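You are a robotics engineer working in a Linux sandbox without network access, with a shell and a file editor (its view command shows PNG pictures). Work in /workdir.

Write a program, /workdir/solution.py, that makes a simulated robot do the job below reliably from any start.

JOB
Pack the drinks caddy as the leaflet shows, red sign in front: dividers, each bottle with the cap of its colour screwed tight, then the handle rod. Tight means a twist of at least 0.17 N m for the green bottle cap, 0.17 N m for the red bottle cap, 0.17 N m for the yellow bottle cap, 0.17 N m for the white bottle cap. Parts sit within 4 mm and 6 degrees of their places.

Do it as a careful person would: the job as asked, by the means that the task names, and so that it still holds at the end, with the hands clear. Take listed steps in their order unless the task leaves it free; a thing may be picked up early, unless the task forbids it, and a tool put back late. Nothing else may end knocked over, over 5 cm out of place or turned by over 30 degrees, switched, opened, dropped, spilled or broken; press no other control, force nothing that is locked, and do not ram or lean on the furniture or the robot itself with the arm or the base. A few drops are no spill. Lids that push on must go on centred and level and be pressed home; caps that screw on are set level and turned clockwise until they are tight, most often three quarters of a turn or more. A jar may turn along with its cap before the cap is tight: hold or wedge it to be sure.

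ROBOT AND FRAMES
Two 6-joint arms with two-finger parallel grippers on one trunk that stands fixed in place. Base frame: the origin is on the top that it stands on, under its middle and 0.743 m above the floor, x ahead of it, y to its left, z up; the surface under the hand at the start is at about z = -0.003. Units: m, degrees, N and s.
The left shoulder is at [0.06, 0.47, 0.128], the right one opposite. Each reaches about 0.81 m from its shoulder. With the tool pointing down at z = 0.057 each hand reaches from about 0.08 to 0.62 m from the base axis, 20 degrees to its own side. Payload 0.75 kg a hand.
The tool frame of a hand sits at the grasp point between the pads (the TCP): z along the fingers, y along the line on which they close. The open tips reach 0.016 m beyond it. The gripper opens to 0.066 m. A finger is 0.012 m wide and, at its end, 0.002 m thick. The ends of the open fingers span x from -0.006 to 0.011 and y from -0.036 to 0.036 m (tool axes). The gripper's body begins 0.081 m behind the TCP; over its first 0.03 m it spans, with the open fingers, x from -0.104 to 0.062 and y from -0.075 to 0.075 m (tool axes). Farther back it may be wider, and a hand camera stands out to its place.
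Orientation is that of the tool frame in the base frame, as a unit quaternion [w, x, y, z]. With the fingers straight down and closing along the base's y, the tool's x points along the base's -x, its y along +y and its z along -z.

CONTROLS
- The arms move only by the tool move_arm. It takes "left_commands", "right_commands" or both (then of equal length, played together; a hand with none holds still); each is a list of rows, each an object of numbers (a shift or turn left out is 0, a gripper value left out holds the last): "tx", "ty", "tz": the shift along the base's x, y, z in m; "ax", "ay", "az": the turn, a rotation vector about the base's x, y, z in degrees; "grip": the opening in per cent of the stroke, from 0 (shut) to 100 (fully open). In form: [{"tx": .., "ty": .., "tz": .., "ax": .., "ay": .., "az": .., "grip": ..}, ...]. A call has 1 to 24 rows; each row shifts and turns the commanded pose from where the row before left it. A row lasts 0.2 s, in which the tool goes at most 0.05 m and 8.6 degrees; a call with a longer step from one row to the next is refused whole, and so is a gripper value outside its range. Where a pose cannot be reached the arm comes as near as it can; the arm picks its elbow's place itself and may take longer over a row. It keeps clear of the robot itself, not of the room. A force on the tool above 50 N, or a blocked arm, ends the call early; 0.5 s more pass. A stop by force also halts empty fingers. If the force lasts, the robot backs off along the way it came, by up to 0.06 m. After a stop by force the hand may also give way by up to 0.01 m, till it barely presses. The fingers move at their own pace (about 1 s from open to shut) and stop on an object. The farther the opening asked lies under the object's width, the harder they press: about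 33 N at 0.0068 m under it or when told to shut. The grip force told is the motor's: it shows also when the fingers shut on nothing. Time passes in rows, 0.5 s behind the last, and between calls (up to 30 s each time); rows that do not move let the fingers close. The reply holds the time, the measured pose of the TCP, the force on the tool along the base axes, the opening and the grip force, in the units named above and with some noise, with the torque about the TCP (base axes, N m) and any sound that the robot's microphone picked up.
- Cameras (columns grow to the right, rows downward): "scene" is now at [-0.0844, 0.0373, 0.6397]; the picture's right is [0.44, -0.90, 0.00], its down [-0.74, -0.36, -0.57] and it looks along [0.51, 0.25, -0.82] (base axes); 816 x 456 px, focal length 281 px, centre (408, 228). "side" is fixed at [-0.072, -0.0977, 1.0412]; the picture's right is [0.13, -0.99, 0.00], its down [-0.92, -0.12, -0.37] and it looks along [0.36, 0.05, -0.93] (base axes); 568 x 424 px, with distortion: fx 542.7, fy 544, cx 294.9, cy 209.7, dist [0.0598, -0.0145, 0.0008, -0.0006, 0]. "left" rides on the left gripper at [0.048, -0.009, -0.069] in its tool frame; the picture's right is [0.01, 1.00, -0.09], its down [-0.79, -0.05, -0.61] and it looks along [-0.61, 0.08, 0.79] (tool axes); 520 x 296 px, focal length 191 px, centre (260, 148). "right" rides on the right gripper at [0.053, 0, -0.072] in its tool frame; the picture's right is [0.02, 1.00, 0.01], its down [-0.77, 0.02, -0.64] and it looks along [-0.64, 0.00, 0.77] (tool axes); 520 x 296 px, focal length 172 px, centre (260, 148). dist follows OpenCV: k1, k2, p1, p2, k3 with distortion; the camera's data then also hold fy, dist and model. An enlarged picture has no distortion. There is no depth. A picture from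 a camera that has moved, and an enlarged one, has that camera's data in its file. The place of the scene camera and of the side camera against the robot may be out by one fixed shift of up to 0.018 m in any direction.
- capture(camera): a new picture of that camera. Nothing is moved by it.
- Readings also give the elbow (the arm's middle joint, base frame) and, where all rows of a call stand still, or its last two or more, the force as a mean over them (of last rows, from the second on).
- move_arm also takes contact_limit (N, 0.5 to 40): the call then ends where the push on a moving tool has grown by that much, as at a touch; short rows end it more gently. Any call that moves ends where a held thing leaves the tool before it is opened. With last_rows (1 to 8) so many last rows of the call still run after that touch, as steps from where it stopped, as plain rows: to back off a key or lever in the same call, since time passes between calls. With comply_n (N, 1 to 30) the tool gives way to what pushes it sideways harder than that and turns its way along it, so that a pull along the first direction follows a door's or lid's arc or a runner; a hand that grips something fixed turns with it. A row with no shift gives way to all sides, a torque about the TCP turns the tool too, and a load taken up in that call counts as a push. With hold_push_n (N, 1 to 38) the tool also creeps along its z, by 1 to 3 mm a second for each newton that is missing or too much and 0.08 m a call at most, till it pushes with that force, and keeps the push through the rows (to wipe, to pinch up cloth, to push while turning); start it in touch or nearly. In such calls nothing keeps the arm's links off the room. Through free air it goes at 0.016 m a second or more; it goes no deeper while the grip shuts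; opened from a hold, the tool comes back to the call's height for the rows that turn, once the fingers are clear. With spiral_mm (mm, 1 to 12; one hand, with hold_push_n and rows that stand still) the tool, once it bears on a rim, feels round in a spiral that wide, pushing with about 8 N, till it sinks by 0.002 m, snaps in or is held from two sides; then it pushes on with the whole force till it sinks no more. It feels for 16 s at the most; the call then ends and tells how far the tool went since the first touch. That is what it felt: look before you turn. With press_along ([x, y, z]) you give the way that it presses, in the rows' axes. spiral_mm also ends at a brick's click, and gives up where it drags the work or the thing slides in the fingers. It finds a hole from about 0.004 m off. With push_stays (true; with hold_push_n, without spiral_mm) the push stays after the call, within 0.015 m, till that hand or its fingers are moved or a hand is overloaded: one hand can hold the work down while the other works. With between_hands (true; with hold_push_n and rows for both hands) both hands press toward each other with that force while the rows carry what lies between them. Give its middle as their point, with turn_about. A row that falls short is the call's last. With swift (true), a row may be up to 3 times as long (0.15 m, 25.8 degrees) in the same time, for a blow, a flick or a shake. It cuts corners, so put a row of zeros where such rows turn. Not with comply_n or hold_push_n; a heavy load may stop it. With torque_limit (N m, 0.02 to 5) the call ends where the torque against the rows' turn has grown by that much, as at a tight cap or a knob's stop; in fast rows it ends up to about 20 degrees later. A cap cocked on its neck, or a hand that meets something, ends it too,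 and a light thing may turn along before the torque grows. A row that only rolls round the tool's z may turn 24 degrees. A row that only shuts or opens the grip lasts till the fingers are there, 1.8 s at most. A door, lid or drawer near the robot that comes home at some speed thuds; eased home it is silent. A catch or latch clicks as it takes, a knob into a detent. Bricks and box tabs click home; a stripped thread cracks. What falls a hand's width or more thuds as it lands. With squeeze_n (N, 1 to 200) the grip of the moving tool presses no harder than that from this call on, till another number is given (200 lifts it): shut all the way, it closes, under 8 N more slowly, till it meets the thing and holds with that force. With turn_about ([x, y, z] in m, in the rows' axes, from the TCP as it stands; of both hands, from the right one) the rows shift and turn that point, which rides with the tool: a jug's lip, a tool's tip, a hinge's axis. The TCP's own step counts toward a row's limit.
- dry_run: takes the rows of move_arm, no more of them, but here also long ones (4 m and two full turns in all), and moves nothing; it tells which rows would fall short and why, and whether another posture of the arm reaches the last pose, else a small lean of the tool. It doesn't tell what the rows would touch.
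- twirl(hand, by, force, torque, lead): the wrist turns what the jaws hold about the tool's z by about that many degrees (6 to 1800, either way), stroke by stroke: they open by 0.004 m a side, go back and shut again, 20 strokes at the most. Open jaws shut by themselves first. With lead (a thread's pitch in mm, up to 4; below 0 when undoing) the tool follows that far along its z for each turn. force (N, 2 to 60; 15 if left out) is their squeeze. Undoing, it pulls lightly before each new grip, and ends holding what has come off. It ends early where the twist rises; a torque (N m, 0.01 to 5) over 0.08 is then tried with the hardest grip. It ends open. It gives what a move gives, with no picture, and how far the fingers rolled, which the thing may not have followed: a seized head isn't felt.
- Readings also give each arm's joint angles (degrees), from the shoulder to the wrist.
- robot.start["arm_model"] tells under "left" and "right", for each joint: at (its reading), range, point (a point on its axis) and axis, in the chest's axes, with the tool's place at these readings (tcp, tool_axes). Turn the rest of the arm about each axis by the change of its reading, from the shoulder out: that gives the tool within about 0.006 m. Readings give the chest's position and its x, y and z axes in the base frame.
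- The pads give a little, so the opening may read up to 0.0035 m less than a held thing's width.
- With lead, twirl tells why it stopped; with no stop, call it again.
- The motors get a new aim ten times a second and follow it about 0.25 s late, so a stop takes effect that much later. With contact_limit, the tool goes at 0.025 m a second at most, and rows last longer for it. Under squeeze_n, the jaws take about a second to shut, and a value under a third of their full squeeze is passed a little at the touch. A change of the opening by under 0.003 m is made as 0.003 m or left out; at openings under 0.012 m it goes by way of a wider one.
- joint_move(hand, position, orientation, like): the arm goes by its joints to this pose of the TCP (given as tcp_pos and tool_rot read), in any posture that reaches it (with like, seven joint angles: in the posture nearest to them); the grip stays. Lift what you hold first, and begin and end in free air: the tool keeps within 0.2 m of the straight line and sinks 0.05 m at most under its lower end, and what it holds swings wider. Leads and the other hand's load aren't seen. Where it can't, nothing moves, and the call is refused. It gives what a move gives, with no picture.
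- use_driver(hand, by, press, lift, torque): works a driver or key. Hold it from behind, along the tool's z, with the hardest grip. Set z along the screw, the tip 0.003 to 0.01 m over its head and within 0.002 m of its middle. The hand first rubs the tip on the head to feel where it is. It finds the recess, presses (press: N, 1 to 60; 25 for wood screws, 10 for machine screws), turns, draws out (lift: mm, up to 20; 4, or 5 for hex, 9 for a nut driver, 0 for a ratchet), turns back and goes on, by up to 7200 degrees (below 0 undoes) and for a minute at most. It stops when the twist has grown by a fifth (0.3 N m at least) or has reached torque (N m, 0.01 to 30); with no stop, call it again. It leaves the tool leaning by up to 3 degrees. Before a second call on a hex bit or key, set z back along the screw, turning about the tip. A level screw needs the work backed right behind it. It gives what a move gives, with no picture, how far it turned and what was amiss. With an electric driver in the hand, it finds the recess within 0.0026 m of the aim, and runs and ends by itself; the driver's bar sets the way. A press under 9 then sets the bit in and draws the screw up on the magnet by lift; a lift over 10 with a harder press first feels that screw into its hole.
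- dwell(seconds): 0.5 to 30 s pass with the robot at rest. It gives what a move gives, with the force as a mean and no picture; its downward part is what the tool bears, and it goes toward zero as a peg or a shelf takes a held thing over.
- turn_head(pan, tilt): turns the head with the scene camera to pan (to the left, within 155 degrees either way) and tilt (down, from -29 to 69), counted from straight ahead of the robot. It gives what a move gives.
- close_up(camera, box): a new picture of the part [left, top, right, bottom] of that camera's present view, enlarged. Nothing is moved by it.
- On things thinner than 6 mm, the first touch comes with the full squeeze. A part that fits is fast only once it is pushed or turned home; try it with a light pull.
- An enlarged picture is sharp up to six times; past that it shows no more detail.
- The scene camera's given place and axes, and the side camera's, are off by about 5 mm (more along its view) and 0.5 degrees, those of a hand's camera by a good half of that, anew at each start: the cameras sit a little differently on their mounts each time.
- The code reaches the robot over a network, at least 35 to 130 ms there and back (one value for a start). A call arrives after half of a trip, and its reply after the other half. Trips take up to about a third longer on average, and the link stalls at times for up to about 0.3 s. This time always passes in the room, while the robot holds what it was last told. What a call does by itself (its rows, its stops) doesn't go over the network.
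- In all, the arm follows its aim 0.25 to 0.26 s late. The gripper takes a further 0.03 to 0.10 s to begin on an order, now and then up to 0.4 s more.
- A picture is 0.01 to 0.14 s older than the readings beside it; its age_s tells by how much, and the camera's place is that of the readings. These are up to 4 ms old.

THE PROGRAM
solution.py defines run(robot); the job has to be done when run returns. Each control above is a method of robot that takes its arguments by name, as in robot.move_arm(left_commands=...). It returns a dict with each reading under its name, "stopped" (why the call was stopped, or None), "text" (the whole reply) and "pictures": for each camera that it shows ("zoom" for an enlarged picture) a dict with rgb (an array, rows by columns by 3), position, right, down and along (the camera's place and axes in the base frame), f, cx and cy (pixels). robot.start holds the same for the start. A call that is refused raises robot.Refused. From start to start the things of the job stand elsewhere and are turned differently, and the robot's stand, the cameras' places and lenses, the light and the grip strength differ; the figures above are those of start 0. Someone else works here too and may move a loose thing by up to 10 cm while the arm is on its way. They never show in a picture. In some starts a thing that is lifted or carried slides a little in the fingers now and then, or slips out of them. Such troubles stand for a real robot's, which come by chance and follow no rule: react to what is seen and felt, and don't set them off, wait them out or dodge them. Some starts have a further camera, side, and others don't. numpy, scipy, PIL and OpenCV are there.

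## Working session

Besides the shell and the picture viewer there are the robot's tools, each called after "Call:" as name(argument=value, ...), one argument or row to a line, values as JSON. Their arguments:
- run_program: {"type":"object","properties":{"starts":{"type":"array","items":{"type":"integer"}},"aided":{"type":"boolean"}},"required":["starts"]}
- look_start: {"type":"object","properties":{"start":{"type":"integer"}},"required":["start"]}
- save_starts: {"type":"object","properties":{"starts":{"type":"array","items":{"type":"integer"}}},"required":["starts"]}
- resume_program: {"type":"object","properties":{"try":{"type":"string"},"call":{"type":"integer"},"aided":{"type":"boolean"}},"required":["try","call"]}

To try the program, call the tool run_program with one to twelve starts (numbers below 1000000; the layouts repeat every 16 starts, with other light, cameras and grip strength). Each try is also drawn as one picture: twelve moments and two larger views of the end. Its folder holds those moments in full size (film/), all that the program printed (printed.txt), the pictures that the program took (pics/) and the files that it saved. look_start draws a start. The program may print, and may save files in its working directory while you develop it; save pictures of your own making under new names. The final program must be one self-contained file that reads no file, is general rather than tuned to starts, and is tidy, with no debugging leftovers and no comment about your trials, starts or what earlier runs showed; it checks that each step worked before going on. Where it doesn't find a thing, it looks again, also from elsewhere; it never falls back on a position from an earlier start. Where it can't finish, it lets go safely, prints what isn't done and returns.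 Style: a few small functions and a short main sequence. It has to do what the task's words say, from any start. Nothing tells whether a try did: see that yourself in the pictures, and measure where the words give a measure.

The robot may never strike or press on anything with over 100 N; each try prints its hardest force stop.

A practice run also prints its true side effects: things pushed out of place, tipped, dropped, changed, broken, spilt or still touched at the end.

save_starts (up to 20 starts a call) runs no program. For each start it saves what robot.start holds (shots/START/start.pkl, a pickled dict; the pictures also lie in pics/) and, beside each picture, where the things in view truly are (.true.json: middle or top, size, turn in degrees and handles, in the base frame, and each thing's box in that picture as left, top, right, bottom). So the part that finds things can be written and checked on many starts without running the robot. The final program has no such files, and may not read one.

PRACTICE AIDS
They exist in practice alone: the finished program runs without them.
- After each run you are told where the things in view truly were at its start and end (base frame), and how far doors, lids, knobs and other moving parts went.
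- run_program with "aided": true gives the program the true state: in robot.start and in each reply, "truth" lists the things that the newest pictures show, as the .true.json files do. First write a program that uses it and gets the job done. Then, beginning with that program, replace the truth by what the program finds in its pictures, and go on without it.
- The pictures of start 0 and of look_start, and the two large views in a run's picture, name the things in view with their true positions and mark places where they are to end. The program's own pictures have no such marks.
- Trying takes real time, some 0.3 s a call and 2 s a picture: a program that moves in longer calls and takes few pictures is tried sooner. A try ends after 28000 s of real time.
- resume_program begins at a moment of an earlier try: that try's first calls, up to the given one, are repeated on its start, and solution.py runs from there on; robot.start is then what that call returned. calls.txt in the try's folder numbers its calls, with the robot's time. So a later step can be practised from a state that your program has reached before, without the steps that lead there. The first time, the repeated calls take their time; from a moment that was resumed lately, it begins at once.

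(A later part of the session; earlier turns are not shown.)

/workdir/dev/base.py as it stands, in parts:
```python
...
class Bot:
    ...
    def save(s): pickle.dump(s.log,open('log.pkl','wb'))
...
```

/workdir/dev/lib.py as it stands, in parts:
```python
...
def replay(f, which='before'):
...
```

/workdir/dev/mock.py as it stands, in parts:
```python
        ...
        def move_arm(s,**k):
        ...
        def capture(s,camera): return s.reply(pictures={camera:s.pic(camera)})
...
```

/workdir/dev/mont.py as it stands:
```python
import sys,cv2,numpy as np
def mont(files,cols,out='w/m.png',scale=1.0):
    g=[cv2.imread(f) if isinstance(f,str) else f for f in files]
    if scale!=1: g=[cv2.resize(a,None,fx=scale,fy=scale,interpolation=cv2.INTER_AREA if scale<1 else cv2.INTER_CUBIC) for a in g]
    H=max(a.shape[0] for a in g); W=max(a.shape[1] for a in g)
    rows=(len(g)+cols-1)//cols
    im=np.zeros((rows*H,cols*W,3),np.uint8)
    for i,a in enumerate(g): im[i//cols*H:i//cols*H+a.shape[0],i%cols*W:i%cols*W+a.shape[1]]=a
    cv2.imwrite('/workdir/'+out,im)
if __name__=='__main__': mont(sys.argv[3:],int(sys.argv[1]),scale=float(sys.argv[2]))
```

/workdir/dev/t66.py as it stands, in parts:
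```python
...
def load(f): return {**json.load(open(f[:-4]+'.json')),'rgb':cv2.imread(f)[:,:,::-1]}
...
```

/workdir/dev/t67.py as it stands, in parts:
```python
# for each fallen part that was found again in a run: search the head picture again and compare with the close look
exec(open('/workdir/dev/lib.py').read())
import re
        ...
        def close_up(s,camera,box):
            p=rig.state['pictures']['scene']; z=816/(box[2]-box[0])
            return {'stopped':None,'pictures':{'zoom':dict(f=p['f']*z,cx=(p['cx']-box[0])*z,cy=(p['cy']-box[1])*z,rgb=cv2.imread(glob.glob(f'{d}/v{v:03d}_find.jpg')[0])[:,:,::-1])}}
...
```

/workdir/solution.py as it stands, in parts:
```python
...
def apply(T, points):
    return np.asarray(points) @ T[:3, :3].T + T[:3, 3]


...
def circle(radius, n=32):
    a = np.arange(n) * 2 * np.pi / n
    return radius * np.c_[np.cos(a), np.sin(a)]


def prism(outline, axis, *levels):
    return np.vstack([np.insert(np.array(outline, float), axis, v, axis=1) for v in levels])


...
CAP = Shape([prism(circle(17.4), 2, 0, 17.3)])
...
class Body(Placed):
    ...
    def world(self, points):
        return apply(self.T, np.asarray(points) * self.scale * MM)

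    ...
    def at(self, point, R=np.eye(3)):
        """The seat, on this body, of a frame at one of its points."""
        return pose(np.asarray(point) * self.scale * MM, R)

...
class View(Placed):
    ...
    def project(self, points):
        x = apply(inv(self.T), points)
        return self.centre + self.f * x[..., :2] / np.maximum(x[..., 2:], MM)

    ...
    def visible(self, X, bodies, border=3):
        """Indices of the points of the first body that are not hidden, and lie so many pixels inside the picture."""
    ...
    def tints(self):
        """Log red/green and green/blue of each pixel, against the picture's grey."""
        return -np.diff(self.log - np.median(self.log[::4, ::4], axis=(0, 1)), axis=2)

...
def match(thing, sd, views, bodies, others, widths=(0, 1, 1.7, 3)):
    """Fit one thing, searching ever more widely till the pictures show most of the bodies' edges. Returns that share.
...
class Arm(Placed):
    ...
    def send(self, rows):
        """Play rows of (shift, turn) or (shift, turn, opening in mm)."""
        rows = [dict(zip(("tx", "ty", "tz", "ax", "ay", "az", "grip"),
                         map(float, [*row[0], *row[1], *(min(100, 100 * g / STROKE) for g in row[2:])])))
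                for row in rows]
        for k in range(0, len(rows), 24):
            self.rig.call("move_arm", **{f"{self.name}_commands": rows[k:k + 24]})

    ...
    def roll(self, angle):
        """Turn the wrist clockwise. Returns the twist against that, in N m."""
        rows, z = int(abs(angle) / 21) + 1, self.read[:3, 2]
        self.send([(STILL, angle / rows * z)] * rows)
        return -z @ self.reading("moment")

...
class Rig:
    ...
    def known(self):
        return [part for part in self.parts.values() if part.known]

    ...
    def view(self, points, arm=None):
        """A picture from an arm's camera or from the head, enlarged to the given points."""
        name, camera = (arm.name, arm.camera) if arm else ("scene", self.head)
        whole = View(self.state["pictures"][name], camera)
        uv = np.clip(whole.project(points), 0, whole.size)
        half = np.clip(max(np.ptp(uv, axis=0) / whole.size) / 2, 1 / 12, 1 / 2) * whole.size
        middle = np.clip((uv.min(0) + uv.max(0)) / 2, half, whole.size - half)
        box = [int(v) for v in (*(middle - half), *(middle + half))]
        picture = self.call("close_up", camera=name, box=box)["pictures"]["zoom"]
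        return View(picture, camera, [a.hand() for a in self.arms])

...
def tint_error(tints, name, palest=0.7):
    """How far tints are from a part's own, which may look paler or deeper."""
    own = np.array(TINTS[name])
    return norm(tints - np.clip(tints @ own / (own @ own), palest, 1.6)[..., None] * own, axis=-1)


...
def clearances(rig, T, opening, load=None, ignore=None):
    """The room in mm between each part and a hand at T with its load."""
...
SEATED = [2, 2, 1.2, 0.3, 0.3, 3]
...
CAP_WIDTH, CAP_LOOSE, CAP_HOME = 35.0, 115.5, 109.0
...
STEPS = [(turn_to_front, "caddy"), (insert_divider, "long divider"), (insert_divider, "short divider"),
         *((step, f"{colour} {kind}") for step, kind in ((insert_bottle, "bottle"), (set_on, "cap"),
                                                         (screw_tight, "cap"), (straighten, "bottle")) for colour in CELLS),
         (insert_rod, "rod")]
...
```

View /workdir/w/m.png

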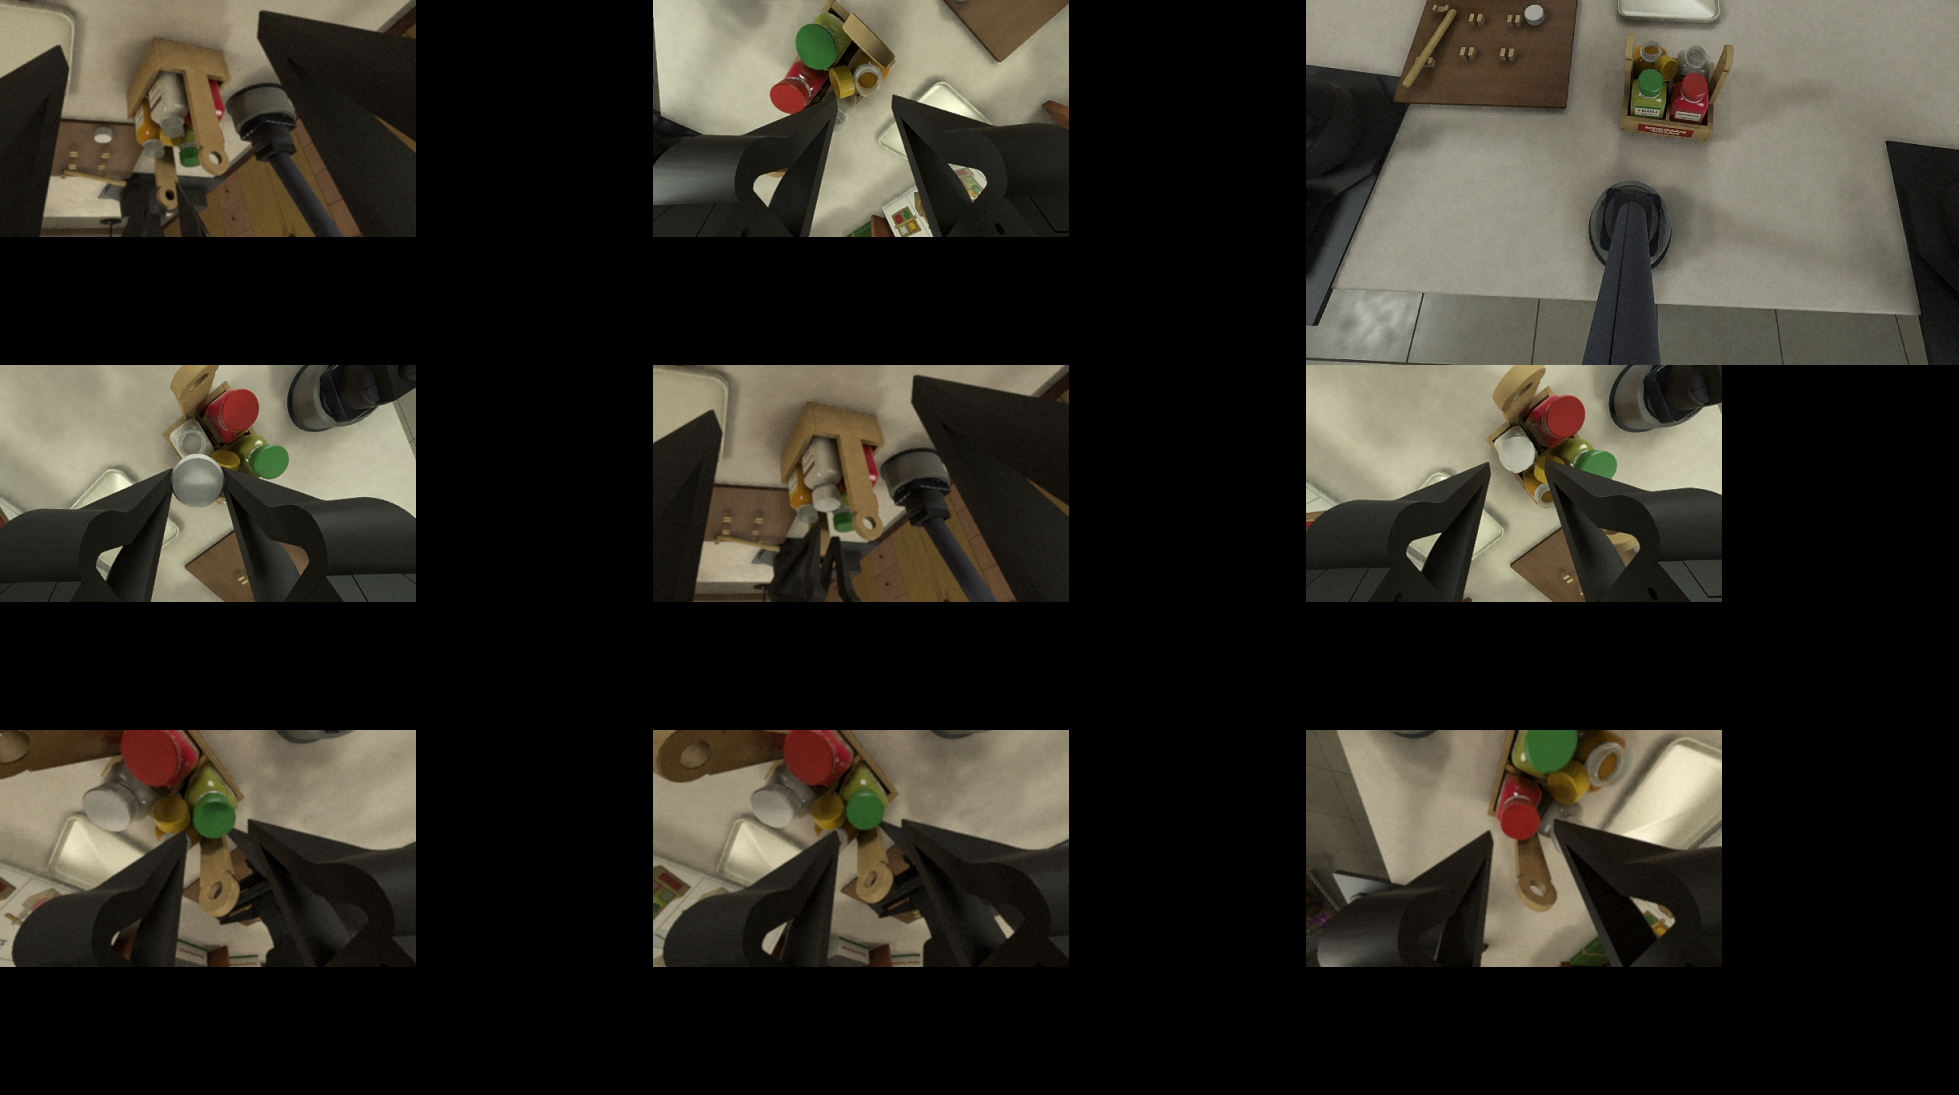

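```bash
cd /workdir && python3 - <<'E'
from PIL import Image, ImageDraw
P='runs/060_start148/pics'
M=Image.new('RGB',(5*300,2*300))
for k,(a,b) in enumerate(((781,782),(788,789),(792,793),(795,796),(802,803))):
    for r,(n,box) in enumerate(((a,(130,130,270,270))),) if False else enumerate(((a,(130,130,270,270)),(b,(180,40,340,200)))):
        im=Image.open(f'{P}/{n}_zoom.png').convert('RGB').crop(box).resize((300,300),Image.BICUBIC); ImageDraw.Draw(im).text((3,3),str(n),fill='cyan')
        M.paste(im,(k*300,r*300))
M.save('w/m.png')
E
```

```text
(no output)
```

View /workdir/w/m.png

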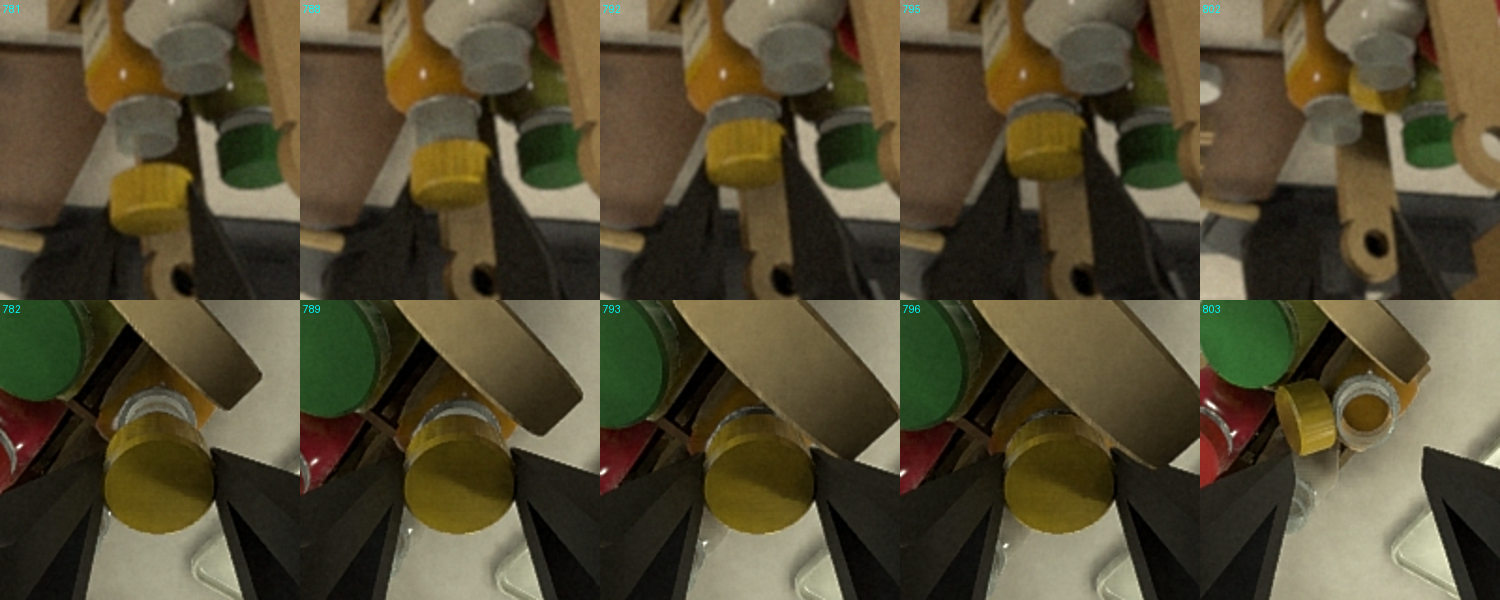

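```bash
cd /workdir && sed -n '722,756p' runs/060_start148/calls.txt | tr '\n' ';' | sed 's/move_arm/m/g;s/close_up/C/g'; cat > w/rel.py <<'E'
import numpy as np, cv2
from scipy.spatial.transform import Rotation as Ro
def run(robot):
    s = robot.start; ims = []
    p0 = np.array(s['left_tcp_pos']); R0 = Ro.from_quat(np.roll(s['left_tool_rot'], -1))
    def tell(tag, r):
        R = Ro.from_quat(np.roll(r['left_tool_rot'], -1))
        print(tag, (R0.inv().apply(r['left_tcp_pos'] + R.apply([0,0,.016]) - p0 - R0.apply([0,0,.016])) * 1000).round(1), (R0.inv() * R).as_rotvec(degrees=True).round(1), r['left_grip_width'], r['left_ft_force'])
        a = robot.close_up(camera='left', box=[170, 60, 350, 162])['pictures']['zoom']['rgb']
        b = robot.close_up(camera='right', box=BOX)['pictures']['zoom']['rgb']
        ims.append(np.vstack([a[:, 100:420], b[:, 100:420]]))
    c = robot.capture(camera='right')['pictures']['right']
    d = p0 - c['position']; u = c['cx'] + c['f'] * (d @ c['right']) / (d @ c['along']); v = c['cy'] + c['f'] * (d @ c['down']) / (d @ c['along'])
    BOX = [int(u - 48), int(v - 33), int(u + 48), int(v + 22)]
    print(p0, R0.as_matrix().round(2), s['left_joint angles'])
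    tell('start', s)
    tell('open', robot.move_arm(left_commands=[dict(grip=(s['left_grip_width'] + WIDER / 1000) / 0.066 * 100)]))
    z = R0.apply([0, 0, -1])
    for rows in STEPS:
        tell('up', robot.move_arm(left_commands=[dict(zip(('tx', 'ty', 'tz'), map(float, z * d / 1000))) for d in rows]))
    cv2.imwrite('rel.png', np.hstack(ims)[..., ::-1])
E
(cat w/rel.py; echo "WIDER, STEPS = 8, [[11.25]*4]") > solution.py
```

```text
722 834.2 s m;723 835.0 s m;724 835.7 s m;725 836.5 s m;726 837.2 s m;727 838.0 s m;728 838.7 s m;729 839.5 s m;730 839.5 s C;731 839.6 s C;732 841.2 s m;733 842.0 s m;734 842.8 s m;735 843.6 s m;736 843.6 s C;737 843.6 s C;738 845.4 s m;739 846.1 s m;740 846.1 s C;741 846.2 s C;742 847.9 s m;743 847.9 s C;744 848.0 s C;745 850.3 s m;746 851.6 s m;747 852.4 s m;748 853.7 s m;749 855.1 s m;750 855.1 s C;751 855.2 s C;752 858.2 s m;753 860.5 s m;754 862.3 s m;755 863.5 s m;756 863.5 s C;
```

```bash
cd /workdir && ls -l w/final_059.py && (cat w/rel.py; echo "WIDER, STEPS = 8, [[11.25]*4]") > solution.py && python3 -m py_compile solution.py && wc -l solution.py
```

```text
-rw-r--r-- 1 agent agent 84271 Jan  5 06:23 w/final_059.py
22 solution.py
```

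Call:
resume_program(
  try="060_start148",
  call=744,
)

```text
start 148: the program ran to its end; ended at 851 s after 9 calls; force stops 0; side effects: none; picture: runs/061_start148/film.png
truly, at the start (base frame, m): drinks caddy middle [0.233, -0.001, 0.087], turned -91.0 degrees; long pale divider middle [0.252, 0.296, 0.036], turned -174.0 degrees; short dark divider middle [0.258, 0.231, 0.036], turned 99.0 degrees; cane juice bottle middle [0.393, -0.082, 0.058], turned 5.0 degrees; rose drink bottle middle [0.454, -0.054, 0.058], turned 38.0 degrees; turmeric drink bottle middle [0.484, 0.011, 0.058], turned -94.0 degrees; coconut milk bottle middle [0.389, 0.022, 0.058], turned -129.0 degrees; handle rod middle [0.221, 0.353, 0.019], turned -6.0 degrees; green bottle cap middle [0.2, 0.137, 0.013], turned -11.0 degrees; red bottle cap middle [0.33, 0.201, 0.013], turned -7.0 degrees; yellow bottle cap middle [0.29, 0.168, 0.013], turned -68.0 degrees; white bottle cap middle [0.248, 0.151, 0.013], turned 42.0 degrees; bottle tray middle [0.425, -0.018, 0.002], turned -85.0 degrees; divider board middle [0.255, 0.263, 0.008], turned 6.0 degrees; packed snack box middle [0.616, 0.277, 0.228], turned -68.0 degrees; packed snack box middle [0.627, 0.278, 0.17], turned -71.0 degrees
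truly, at the end (base frame, m): drinks caddy middle [0.183, -0.035, 0.087], turned -90.0 degrees; long pale divider middle [0.184, -0.035, 0.033], turned 90.0 degrees; short dark divider middle [0.183, -0.035, 0.033], turned -180.0 degrees; cane juice bottle middle [0.157, -0.005, 0.06], turned 92.0 degrees; rose drink bottle middle [0.159, -0.062, 0.06], turned -90.0 degrees; turmeric drink bottle middle [0.206, -0.004, 0.06], turned -89.0 degrees; coconut milk bottle middle [0.21, -0.063, 0.06], turned -93.0 degrees; handle rod middle [0.22, 0.355, 0.019], turned -6.0 degrees; green bottle cap middle [0.157, -0.005, 0.119], turned -162.0 degrees; red bottle cap middle [0.159, -0.062, 0.119], turned -169.0 degrees; yellow bottle cap middle [0.206, -0.004, 0.119], turned 32.0 degrees; white bottle cap middle [0.248, 0.152, 0.013], turned 43.0 degrees; bottle tray middle [0.425, -0.018, 0.002], turned -85.0 degrees; divider board middle [0.254, 0.265, 0.008], turned 6.0 degrees; leaflet middle [0.654, -0.105, 0.132], turned -84.0 degrees
[ 0.2079 -0.0109  0.1295] [[-0.68  0.74  0.03]
 [ 0.74  0.68  0.02]
 [-0.01  0.03 -1.  ]] [73.6, 30.9, 0.0, 64.0, -1.8, 85.5, 26.4]
start [ 0. -0. -0.] [0. 0. 0.] 0.0308 [0.0, -3.3, 11.5]
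open [ 0.2 -0.1  3.5] [ 0.1 -0.2 -0. ] 0.039 [1.4, -3.5, 1.8]
up [  0.9   1.5 -35.6] [-0.2  0.5 -0.2] 0.039 [-2.6, 7.0, -3.9]
```

View /workdir/runs/061_start148/rel.png

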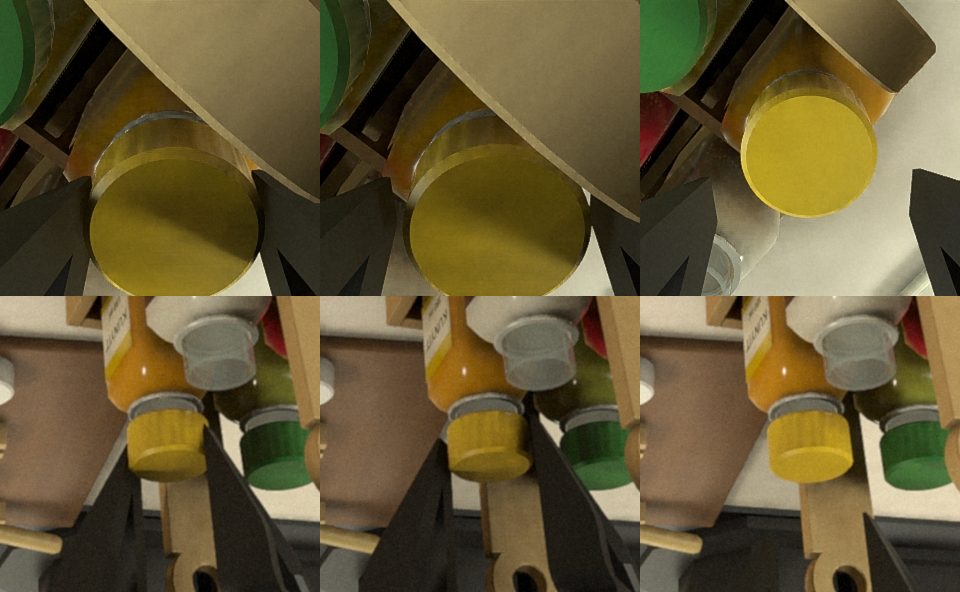

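```bash
cd /workdir && (sed "/tell('open'/d" w/rel.py; echo "WIDER, STEPS = 8, []") > solution.py && python3 -m py_compile solution.py
```

```text
(no output)
```

Call:
resume_program(
  try="060_start148",
  call=746,
)

```text
start 148: the program ran to its end; ended at 852 s after 3 calls; force stops 0; side effects: cap turmeric is still touched; picture: runs/062_start148/film.png
truly, at the start (base frame, m): drinks caddy middle [0.233, -0.001, 0.087], turned -91.0 degrees; long pale divider middle [0.252, 0.296, 0.036], turned -174.0 degrees; short dark divider middle [0.258, 0.231, 0.036], turned 99.0 degrees; cane juice bottle middle [0.393, -0.082, 0.058], turned 5.0 degrees; rose drink bottle middle [0.454, -0.054, 0.058], turned 38.0 degrees; turmeric drink bottle middle [0.484, 0.011, 0.058], turned -94.0 degrees; coconut milk bottle middle [0.389, 0.022, 0.058], turned -129.0 degrees; handle rod middle [0.221, 0.353, 0.019], turned -6.0 degrees; green bottle cap middle [0.2, 0.137, 0.013], turned -11.0 degrees; red bottle cap middle [0.33, 0.201, 0.013], turned -7.0 degrees; yellow bottle cap middle [0.29, 0.168, 0.013], turned -68.0 degrees; white bottle cap middle [0.248, 0.151, 0.013], turned 42.0 degrees; bottle tray middle [0.425, -0.018, 0.002], turned -85.0 degrees; divider board middle [0.255, 0.263, 0.008], turned 6.0 degrees; packed snack box middle [0.616, 0.277, 0.228], turned -68.0 degrees; packed snack box middle [0.627, 0.278, 0.17], turned -71.0 degrees
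truly, at the end (base frame, m): drinks caddy middle [0.183, -0.035, 0.087], turned -90.0 degrees; long pale divider middle [0.184, -0.035, 0.033], turned 90.0 degrees; short dark divider middle [0.183, -0.035, 0.033], turned -180.0 degrees; cane juice bottle middle [0.157, -0.005, 0.06], turned 92.0 degrees; rose drink bottle middle [0.159, -0.062, 0.06], turned -90.0 degrees; turmeric drink bottle middle [0.21, -0.001, 0.06], turned -90.0 degrees; coconut milk bottle middle [0.21, -0.064, 0.06], turned -93.0 degrees; handle rod middle [0.22, 0.355, 0.019], turned -6.0 degrees; green bottle cap middle [0.157, -0.005, 0.119], turned -162.0 degrees; red bottle cap middle [0.159, -0.062, 0.119], turned -169.0 degrees; yellow bottle cap middle [0.209, -0.001, 0.156], turned 29.0 degrees; white bottle cap middle [0.248, 0.152, 0.013], turned 43.0 degrees; bottle tray middle [0.425, -0.018, 0.002], turned -85.0 degrees; divider board middle [0.254, 0.265, 0.008], turned 6.0 degrees; leaflet middle [0.654, -0.105, 0.132], turned -84.0 degrees
[ 0.2083 -0.0093  0.166 ] [[-0.68  0.73  0.03]
 [ 0.73  0.68  0.02]
 [-0.    0.04 -1.  ]] [73.6, 30.8, 0.0, 57.2, -2.0, 92.7, 26.3]
start [-0.  0.  0.] [0. 0. 0.] 0.039 [-2.1, 7.1, -3.9]
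```

View /workdir/runs/062_start148/rel.png

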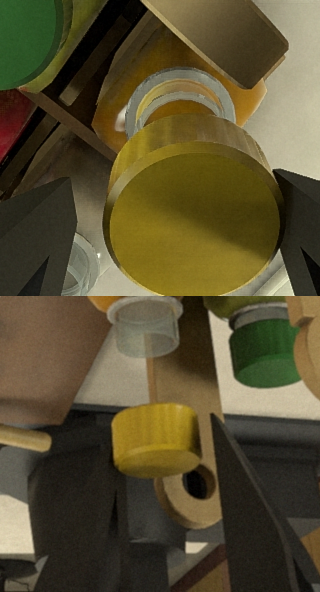

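```bash
cd /workdir && cp w/final_059.py solution.py && grep -h "clings" runs/0[3-6]*/printed.txt runs/0[3-5]*/log.txt 2>/dev/null | sort | uniq -c; grep -l "cap clings" runs/*/log.txt runs/*/printed.txt 2>/dev/null
```

```text
(no output)
```

```bash
cd /workdir && (sed "/tell('open'/d" w/rel.py; echo "WIDER, STEPS = 8, [[11.25]*4]") > solution.py && python3 -m py_compile solution.py
```

```text
(no output)
```

Call:
resume_program(
  try="060_start148",
  call=745,
)

```text
start 148: the program ran to its end; ended at 852 s after 6 calls; force stops 0; side effects: none; picture: runs/063_start148/film.png
truly, at the start (base frame, m): drinks caddy middle [0.233, -0.001, 0.087], turned -91.0 degrees; long pale divider middle [0.252, 0.296, 0.036], turned -174.0 degrees; short dark divider middle [0.258, 0.231, 0.036], turned 99.0 degrees; cane juice bottle middle [0.393, -0.082, 0.058], turned 5.0 degrees; rose drink bottle middle [0.454, -0.054, 0.058], turned 38.0 degrees; turmeric drink bottle middle [0.484, 0.011, 0.058], turned -94.0 degrees; coconut milk bottle middle [0.389, 0.022, 0.058], turned -129.0 degrees; handle rod middle [0.221, 0.353, 0.019], turned -6.0 degrees; green bottle cap middle [0.2, 0.137, 0.013], turned -11.0 degrees; red bottle cap middle [0.33, 0.201, 0.013], turned -7.0 degrees; yellow bottle cap middle [0.29, 0.168, 0.013], turned -68.0 degrees; white bottle cap middle [0.248, 0.151, 0.013], turned 42.0 degrees; bottle tray middle [0.425, -0.018, 0.002], turned -85.0 degrees; divider board middle [0.255, 0.263, 0.008], turned 6.0 degrees; packed snack box middle [0.616, 0.277, 0.228], turned -68.0 degrees; packed snack box middle [0.627, 0.278, 0.17], turned -71.0 degrees
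truly, at the end (base frame, m): drinks caddy middle [0.183, -0.035, 0.087], turned -90.0 degrees; long pale divider middle [0.184, -0.035, 0.033], turned 90.0 degrees; short dark divider middle [0.183, -0.035, 0.033], turned -180.0 degrees; cane juice bottle middle [0.157, -0.005, 0.06], turned 92.0 degrees; rose drink bottle middle [0.159, -0.062, 0.06], turned -90.0 degrees; turmeric drink bottle middle [0.21, -0.001, 0.06], turned -90.0 degrees; coconut milk bottle middle [0.21, -0.064, 0.06], turned -93.0 degrees; handle rod middle [0.22, 0.355, 0.019], turned -6.0 degrees; green bottle cap middle [0.157, -0.005, 0.119], turned -162.0 degrees; red bottle cap middle [0.159, -0.062, 0.119], turned -169.0 degrees; yellow bottle cap middle [0.209, -0.001, 0.119], turned 27.0 degrees; white bottle cap middle [0.248, 0.152, 0.013], turned 43.0 degrees; bottle tray middle [0.425, -0.018, 0.002], turned -85.0 degrees; divider board middle [0.254, 0.265, 0.008], turned 6.0 degrees; leaflet middle [0.654, -0.105, 0.132], turned -84.0 degrees
[ 0.2085 -0.0097  0.1298] [[-0.68  0.74  0.03]
 [ 0.74  0.68  0.01]
 [-0.01  0.03 -1.  ]] [73.6, 30.8, 0.0, 64.2, -2.0, 85.4, 26.3]
start [-0. -0. -0.] [0. 0. 0.] 0.039 [-0.2, 0.5, -0.6]
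up [  0.    0.5 -36. ] [-0.3  0.2 -0.3] 0.039 [-1.9, 7.5, -3.4]
```

```bash
cd /workdir && python3 - <<'E'
s=open('w/rel.py').read()
a=s.index("    tell('open'"); b=s.index("    z = R0")
s=s[:a]+"    for g in (43, 47, 51, 55): tell(g, robot.move_arm(left_commands=[dict(grip=g / 66 * 100)]))\n"+s[b:]
open('solution.py','w').write(s+"STEPS = []\n")
E
python3 -m py_compile solution.py
```

```text
(no output)
```

Call:
resume_program(
  try="060_start148",
  call=745,
)

```text
start 148: the program ran to its end; ended at 855 s after 15 calls; force stops 0; side effects: none; picture: runs/064_start148/film.png
truly, at the start (base frame, m): drinks caddy middle [0.233, -0.001, 0.087], turned -91.0 degrees; long pale divider middle [0.252, 0.296, 0.036], turned -174.0 degrees; short dark divider middle [0.258, 0.231, 0.036], turned 99.0 degrees; cane juice bottle middle [0.393, -0.082, 0.058], turned 5.0 degrees; rose drink bottle middle [0.454, -0.054, 0.058], turned 38.0 degrees; turmeric drink bottle middle [0.484, 0.011, 0.058], turned -94.0 degrees; coconut milk bottle middle [0.389, 0.022, 0.058], turned -129.0 degrees; handle rod middle [0.221, 0.353, 0.019], turned -6.0 degrees; green bottle cap middle [0.2, 0.137, 0.013], turned -11.0 degrees; red bottle cap middle [0.33, 0.201, 0.013], turned -7.0 degrees; yellow bottle cap middle [0.29, 0.168, 0.013], turned -68.0 degrees; white bottle cap middle [0.248, 0.151, 0.013], turned 42.0 degrees; bottle tray middle [0.425, -0.018, 0.002], turned -85.0 degrees; divider board middle [0.255, 0.263, 0.008], turned 6.0 degrees; packed snack box middle [0.616, 0.277, 0.228], turned -68.0 degrees; packed snack box middle [0.627, 0.278, 0.17], turned -71.0 degrees
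truly, at the end (base frame, m): drinks caddy middle [0.183, -0.035, 0.087], turned -90.0 degrees; long pale divider middle [0.184, -0.035, 0.033], turned 90.0 degrees; short dark divider middle [0.183, -0.035, 0.033], turned -180.0 degrees; cane juice bottle middle [0.157, -0.005, 0.06], turned 92.0 degrees; rose drink bottle middle [0.159, -0.062, 0.06], turned -90.0 degrees; turmeric drink bottle middle [0.21, -0.001, 0.06], turned -90.0 degrees; coconut milk bottle middle [0.21, -0.064, 0.06], turned -93.0 degrees; handle rod middle [0.22, 0.355, 0.019], turned -6.0 degrees; green bottle cap middle [0.157, -0.005, 0.119], turned -162.0 degrees; red bottle cap middle [0.159, -0.062, 0.119], turned -169.0 degrees; yellow bottle cap middle [0.21, -0.001, 0.119], turned 25.0 degrees; white bottle cap middle [0.248, 0.152, 0.013], turned 43.0 degrees; bottle tray middle [0.425, -0.018, 0.002], turned -85.0 degrees; divider board middle [0.254, 0.265, 0.008], turned 6.0 degrees; leaflet middle [0.654, -0.105, 0.132], turned -84.0 degrees
[ 0.2085 -0.0097  0.1298] [[-0.68  0.74  0.03]
 [ 0.74  0.68  0.01]
 [-0.01  0.03 -1.  ]] [73.6, 30.8, 0.0, 64.2, -2.0, 85.4, 26.3]
start [-0. -0. -0.] [0. 0. 0.] 0.039 [-0.2, 0.5, -0.6]
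43 [ 0.1 -0.1 -0. ] [0. 0. 0.] 0.0429 [-1.1, 2.4, -1.8]
47 [ 0.1 -0.3 -0. ] [0. 0. 0.] 0.0468 [-1.3, 2.0, -0.4]
51 [ 0.2 -0.4 -0. ] [ 0.   0.1 -0. ] 0.0511 [-0.3, 3.0, -0.7]
55 [-0.2 -0.1  0. ] [0. 0. 0.] 0.055 [-0.1, 1.2, 0.0]
```

View /workdir/runs/064_start148/rel.png

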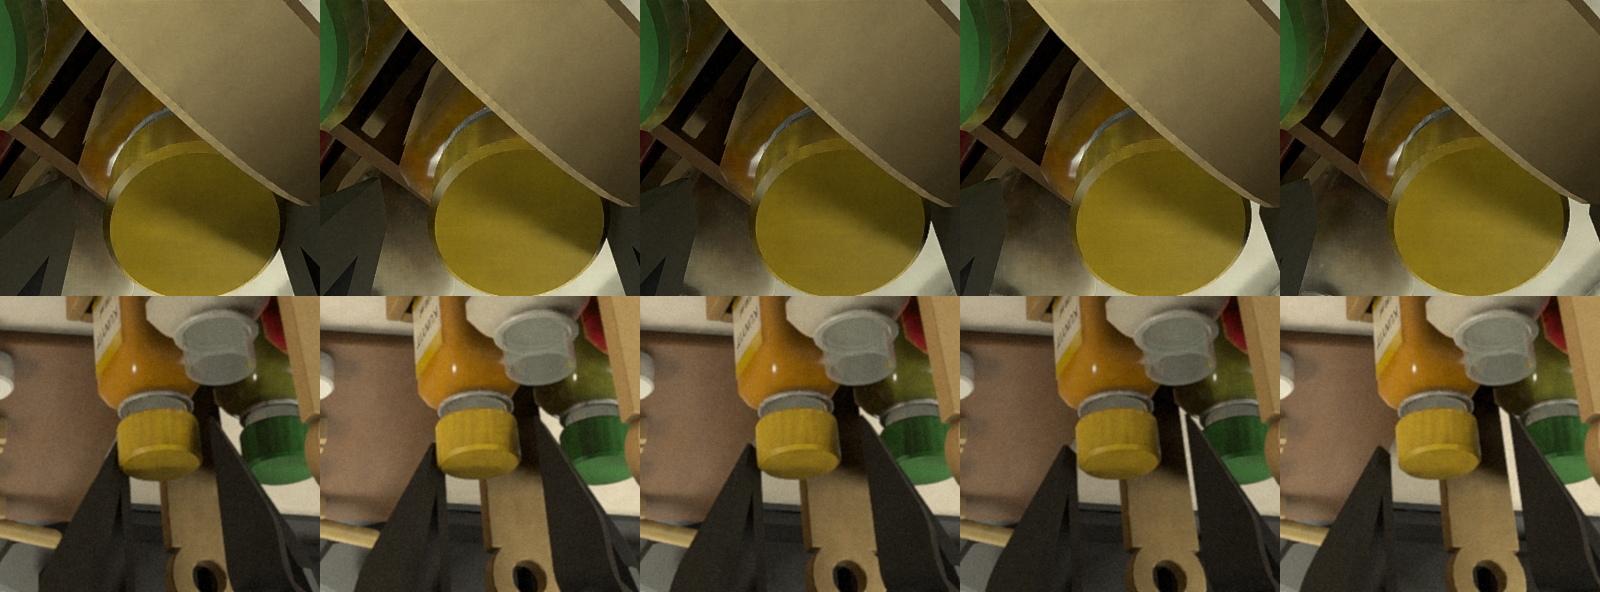

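```bash
cd /workdir && cp w/final_059.py solution.py && sed -n '/^def replay/,/^def [a-z]/p' dev/lib.py | head -30; grep -n -B1 -A12 "^def look" dev/hook.py | cut -c1-200 | head -24
```

```text
def replay(f, which='before'):
    d=pickle.load(open(f,'rb')); shots=[{**s,'rgb':cv2.imdecode(s['rgb'],1)} for s in d['shots']]
    class Rb:
        def close_up(self,**k): return {'stopped':None,'pictures':{'zoom':shots[-1 if k['camera']==d['args'][0] else 0]}}
    rig=restore(Rb(), d[which]); rig.state['truth']=d['truth'] or []
    arm=getattr(rig,d['args'][0]); other=[a for a in rig.arms if a is not arm][0]
    views=[View(s,a.camera,[x.hand() for x in rig.arms]) for s,a in zip(shots[::-1],(arm,other))]
    return rig,arm,rig.parts[d['args'][1]],views,d
```

```bash
cd /workdir && head -12 dev/lib.py | cut -c1-160; cat > w/t70.py <<'E'
import sys,glob,re
exec(open('/workdir/dev/lib.py').read())
TOP = np.vstack([prism(circle(r, 24), 2, 17.4) for r in (8, 10, 12, 14)])
def measures(rig, arm, cap, view):
    X = cap.world(TOP); i = view.visible(X, [cap, *rig.known()])
    if len(i) < 10: return (np.nan,) * 3
    u, v = np.int32(view.project(X[i]) + .5).T
    err = tint_error(view.tints()[v, u], cap.name, 0.35)
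    g = np.hypot(*np.gradient(view.log.mean(2)))[v, u]
    return np.median(g), np.percentile(err, 70), len(i)
for run in sys.argv[1:]:
    ks = sorted(glob.glob(run + '/k*.pkl')); prev = None
    for f in ks:
        d = pickle.load(open(f, 'rb')); a = d['args']
        if a[2] == 30 and a[1].endswith(('cap', 'bottle')):
            try: rig, arm, part, views, d = replay(f, 'after')
            except Exception as e: continue
            if part.shape is CAP:
                r0, a0, _, _, _ = replay(prev, 'after')
                b = r0.parts[part.name.replace('cap', 'bottle')]; b.known = False
                room = [clearances(r0, a0.T, a0.opening + w, ignore=a0.load).min() for w in (8, 16)]
                print('CAP', run[-3:], part.name.split()[0], *np.round(measures(rig, arm, part, views[0]), 3), *np.round(room, 1))
            else:
                cap = rig.parts[part.name.replace('bottle', 'cap')]
                cap.carrier, cap.seat, cap.known = part, part.at((0, 0, CAP_LOOSE)), True
                s = match(cap, SEATED, views, [cap], rig.known(), (1, 2))
                print('BARE', run[-3:], part.name.split()[0], *np.round(measures(rig, arm, cap, views[0]), 3), round(s, 2), 0)
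        prev = f
E
export OMP_NUM_THREADS=1; (timeout 500 python3 w/t70.py runs/056_* runs/054_* > w/t70a.txt 2>&1 & timeout 500 python3 w/t70.py runs/055_* runs/053_* > w/t70b.txt 2>&1; wait); python3 - <<'E'
import numpy as np
R=[l.split() for f in 'ab' for l in open(f'/workdir/w/t70{f}.txt') if l.startswith(('CAP','BARE'))]
for k in ('CAP','BARE'):
  for c in ('green','red','yellow','white'):
    A=np.array([r[3:] for r in R if r[0]==k and r[2]==c],float)
    print(k,c,len(A),*[np.nanpercentile(A[:,j],(0,5,50,95,100)).round(3).tolist() for j in (0,1,3,4)],int(np.isnan(A[:,0]).sum()))
E
tail -n 2 w/t70a.txt; cmp solution.py w/final_059.py
```

```text
import glob,pickle,sys,os
src=''.join(open(f).read() for f in sorted(glob.glob('/workdir/src/*.py')))+open('/workdir/dev/hook.py').read()
exec(compile(src,'solution','exec'))
def overlay(view,bodies,others=(),k=1.0,tag=''):
    im = cv2.resize(view.rgb[:, :, ::-1].copy(), None, fx=k, fy=k, interpolation=cv2.INTER_CUBIC)
    for n, b in enumerate(bodies):
        for p in view.project(b.world(b.shape.points[view.edges(b, [*bodies, *others])])):
            cv2.circle(im, tuple(np.int32(((p + 0.5) * k - 0.5) * 16)), 10, [(255, 0, 0), (0, 255, 0), (255, 0, 255), (255, 255, 0)][n % 4], -1, cv2.LINE_AA, 4)
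    cv2.putText(im, tag, (5, 18), 0, 0.6, (0, 255, 255), 2)
    return im
sys.path.insert(0,'/workdir/dev')
from mont import montTraceback (most recent call last):
  File "<stdin>", line 6, in <module>
IndexError: too many indices for array: array is 1-dimensional, but 2 were indexed
```

```bash
cd /workdir && cmp solution.py w/final_059.py && echo "solution intact"; wc -l w/t70a.txt w/t70b.txt; python3 - <<'E'
import pickle,glob
ks=sorted(glob.glob('/workdir/runs/056_start120/k*.pkl'))
out=[]
for f in ks[50:72]:
    d=pickle.load(open(f,'rb')); out.append((f[-7:-4],*d['args']))
print(d.keys()); print(*out,sep='\n')
E
```

```text
solution intact
0 w/t70a.txt
0 w/t70b.txt
0 total
dict_keys(['before', 'after', 'shots', 'args', 'truth', 'share'])
('090', 'right', 'yellow bottle', (80, False), {})
('091', 'right', 'yellow bottle', (35, False), {})
('093', 'right', 'caddy', (10, True), {})
('095', 'right', 'caddy', (10, True), {})
('097', 'right', 'caddy', (10, True), {})
('099', 'right', 'caddy', (10, True), {})
('101', 'right', 'caddy', (10, True), {})
('103', 'right', 'caddy', (10, True), {})
('105', 'right', 'yellow bottle', (30, True), {})
('106', 'right', 'white bottle', (80, False), {})
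('107', 'right', 'white bottle', (35, False), {})
('109', 'right', 'caddy', (10, True), {})
('111', 'right', 'caddy', (10, True), {})
('113', 'right', 'caddy', (10, True), {})
('115', 'right', 'caddy', (10, True), {})
('117', 'right', 'caddy', (10, True), {})
('119', 'right', 'caddy', (10, True), {})
('121', 'right', 'caddy', (10, True), {})
('123', 'right', 'white bottle', (30, True), {})
('124', 'left', 'green cap', (80, False), {})
('125', 'left', 'green cap', (35, False), {})
('127', 'left', 'caddy', (10, True), {})
```

```bash
cd /workdir && sed -i 's/if a\[2\] == 30/if a[2][:1] == (30,)/' w/t70.py && cat > w/t70s.py <<'E'
import numpy as np
R=[l.split() for f in 'ab' for l in open(f'/workdir/w/t70{f}.txt') if l.startswith(('CAP','BARE'))]
for k in ('CAP','BARE'):
  for c in ('green','red','yellow','white'):
    A=np.array([r[3:] for r in R if r[0]==k and r[2]==c],float)
    print(k,c,len(A),*[np.nanpercentile(A[:,j],(0,5,50,95,100)).round(3).tolist() for j in (0,1,3,4)],int(np.isnan(A[:,0]).sum()))
E
export OMP_NUM_THREADS=1; (timeout 500 python3 w/t70.py runs/056_* runs/054_* > w/t70a.txt 2>&1 & timeout 500 python3 w/t70.py runs/055_* runs/053_* > w/t70b.txt 2>&1; wait); tail -n 2 w/t70a.txt; python3 w/t70s.py
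```

```text
BARE t99 white nan nan nan 0.46 0
BARE t99 white 0.003 0.189 96.0 0.62 0
CAP green 46 [0.004, 0.004, 0.007, 0.013, 0.019] [0.025, 0.032, 0.13, 0.217, 0.268] [5.6, 7.125, 10.4, 13.875, 14.8] [6.5, 8.0, 10.3, 12.75, 13.1] 0
CAP red 46 [0.004, 0.004, 0.008, 0.015, 0.019] [0.007, 0.019, 0.154, 0.29, 0.34] [5.8, 8.225, 12.7, 16.95, 17.5] [5.8, 6.125, 10.3, 15.85, 17.5] 0
CAP yellow 46 [0.003, 0.004, 0.007, 0.013, 0.015] [0.013, 0.021, 0.138, 0.226, 0.269] [4.9, 6.1, 8.7, 11.35, 12.7] [3.1, 5.25, 8.85, 12.1, 13.6] 0
CAP white 46 [0.003, 0.004, 0.006, 0.011, 0.012] [0.023, 0.066, 0.139, 0.235, 0.382] [4.9, 6.6, 9.35, 10.875, 12.1] [3.9, 4.275, 7.1, 9.875, 10.9] 0
BARE green 92 [0.004, 0.005, 0.026, 0.044, 0.054] [0.015, 0.072, 0.23, 0.328, 0.349] [0.24, 0.26, 0.385, 0.7, 0.76] [0.0, 0.0, 0.0, 0.0, 0.0] 16
BARE red 98 [0.004, 0.005, 0.015, 0.09, 0.13] [0.014, 0.03, 0.302, 0.468, 0.515] [0.23, 0.278, 0.54, 0.66, 0.69] [0.0, 0.0, 0.0, 0.0, 0.0] 2
BARE yellow 78 [0.003, 0.006, 0.046, 0.074, 0.087] [0.007, 0.025, 0.325, 0.456, 0.554] [0.3, 0.33, 0.455, 0.752, 0.79] [0.0, 0.0, 0.0, 0.0, 0.0] 2
BARE white 83 [0.003, 0.005, 0.03, 0.042, 0.051] [0.024, 0.062, 0.121, 0.229, 0.32] [0.26, 0.291, 0.36, 0.649, 0.71] [0.0, 0.0, 0.0, 0.0, 0.0] 10
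```

```bash
cd /workdir && sed -i "s/^                cap.carrier, cap.seat, cap.known = /                if cap.carrier: continue\n&/" w/t70.py && sed -i "s/return np.median(g), np.percentile(err, 70), len(i)/return np.median(g), np.median(norm(np.gradient(view.log, axis=(0, 1)), axis=(0, 3))[v, u]), len(i)/; s/for r in (8, 10, 12, 14)/for r in (9, 11, 13)/" w/t70.py; export OMP_NUM_THREADS=1; (timeout 550 python3 w/t70.py runs/056_* runs/054_* runs/051_* > w/t70a.txt 2>&1 & timeout 550 python3 w/t70.py runs/055_* runs/053_* runs/048_* > w/t70b.txt 2>&1; wait); sed -i 's/(0,1,3,4)/(0,1,2)/' w/t70s.py; python3 w/t70s.py; cat w/t70?.txt | grep ^CAP | sort -k5 -g | tail -n 4
```

```text
CAP green 70 [0.004, 0.005, 0.008, 0.015, 0.033] [0.008, 0.009, 0.015, 0.029, 0.067] [69.0, 72.0, 72.0, 72.0, 72.0] 0
CAP red 69 [0.004, 0.004, 0.008, 0.016, 0.018] [0.009, 0.01, 0.017, 0.032, 0.035] [72.0, 72.0, 72.0, 72.0, 72.0] 0
CAP yellow 69 [0.003, 0.004, 0.007, 0.013, 0.017] [0.007, 0.009, 0.016, 0.027, 0.04] [72.0, 72.0, 72.0, 72.0, 72.0] 0
CAP white 69 [0.004, 0.004, 0.007, 0.01, 0.013] [0.007, 0.008, 0.012, 0.018, 0.023] [72.0, 72.0, 72.0, 72.0, 72.0] 0
BARE green 71 [0.011, 0.017, 0.033, 0.053, 0.058] [0.019, 0.032, 0.063, 0.096, 0.115] [72.0, 72.0, 72.0, 72.0, 72.0] 0
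BARE red 71 [0.015, 0.018, 0.043, 0.108, 0.134] [0.032, 0.036, 0.078, 0.205, 0.248] [72.0, 72.0, 72.0, 72.0, 72.0] 0
BARE yellow 71 [0.015, 0.034, 0.058, 0.084, 0.1] [0.027, 0.064, 0.117, 0.182, 0.211] [72.0, 72.0, 72.0, 72.0, 72.0] 0
BARE white 70 [0.022, 0.025, 0.034, 0.049, 0.057] [0.042, 0.046, 0.062, 0.088, 0.106] [68.0, 72.0, 72.0, 72.0, 72.0] 0
CAP t99 green 0.017 0.034 72.0 12.1 11.4
CAP t99 red 0.018 0.035 72.0 14.6 13.6
CAP t82 yellow 0.017 0.04 72.0 5.8 6.6
CAP t76 green 0.033 0.067 72.0 11.2 10.3
```

```bash
cd /workdir && sed -i "s/return np.median(g), np.median(norm(np.gradient(view.log, axis=(0, 1)), axis=(0, 3))\[v, u\]), len(i)/return np.percentile(norm(np.gradient(view.log, axis=(0, 1)), axis=(0, 3))[v, u], (50, 65, 80))/; s/^TOP = .*/TOP = grid(span(8, 2), span(8, 2), (17.4,))/" w/t70.py; export OMP_NUM_THREADS=1; (timeout 550 python3 w/t70.py runs/056_* runs/054_* runs/051_* > w/t70a.txt 2>&1 & timeout 550 python3 w/t70.py runs/055_* runs/053_* runs/048_* > w/t70b.txt 2>&1; wait); python3 w/t70s.py; cat w/t70?.txt | grep ^CAP | sort -k5 -g | tail -n 4; grep -h Trouble runs/05?_start76/log.txt | uniq -c | cut -c1-90
```

```text
CAP green 70 [0.007, 0.009, 0.014, 0.028, 0.056] [0.008, 0.01, 0.017, 0.033, 0.078] [0.01, 0.012, 0.02, 0.04, 0.126] 0
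CAP red 69 [0.008, 0.009, 0.017, 0.031, 0.039] [0.009, 0.011, 0.02, 0.036, 0.044] [0.01, 0.013, 0.023, 0.044, 0.056] 0
CAP yellow 69 [0.006, 0.008, 0.015, 0.027, 0.04] [0.007, 0.01, 0.018, 0.032, 0.048] [0.008, 0.013, 0.022, 0.039, 0.06] 0
CAP white 69 [0.006, 0.008, 0.012, 0.02, 0.025] [0.008, 0.01, 0.015, 0.023, 0.029] [0.009, 0.011, 0.018, 0.027, 0.033] 0
BARE green 71 [0.022, 0.034, 0.064, 0.09, 0.109] [0.031, 0.048, 0.092, 0.138, 0.168] [0.042, 0.084, 0.173, 0.268, 0.305] 0
BARE red 71 [0.049, 0.059, 0.093, 0.146, 0.161] [0.071, 0.093, 0.155, 0.202, 0.207] [0.119, 0.16, 0.25, 0.322, 0.355] 0
BARE yellow 71 [0.023, 0.054, 0.079, 0.128, 0.146] [0.033, 0.078, 0.121, 0.178, 0.186] [0.07, 0.129, 0.206, 0.278, 0.309] 0
BARE white 70 [0.028, 0.032, 0.045, 0.081, 0.114] [0.041, 0.044, 0.068, 0.123, 0.145] [0.062, 0.07, 0.111, 0.215, 0.248] 0
CAP t99 green 0.036 0.043 0.057 12.1 11.4
CAP t99 red 0.039 0.044 0.056 14.6 13.6
CAP t82 yellow 0.04 0.048 0.06 5.8 6.6
CAP t76 green 0.056 0.078 0.126 11.2 10.3
      2 Trouble: the white bottle is not as expected.
      5 Trouble: the green cap is not as expected.
      3 Trouble: the fingers missed the green cap.
      1 Trouble: the green cap is not as expected.
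```

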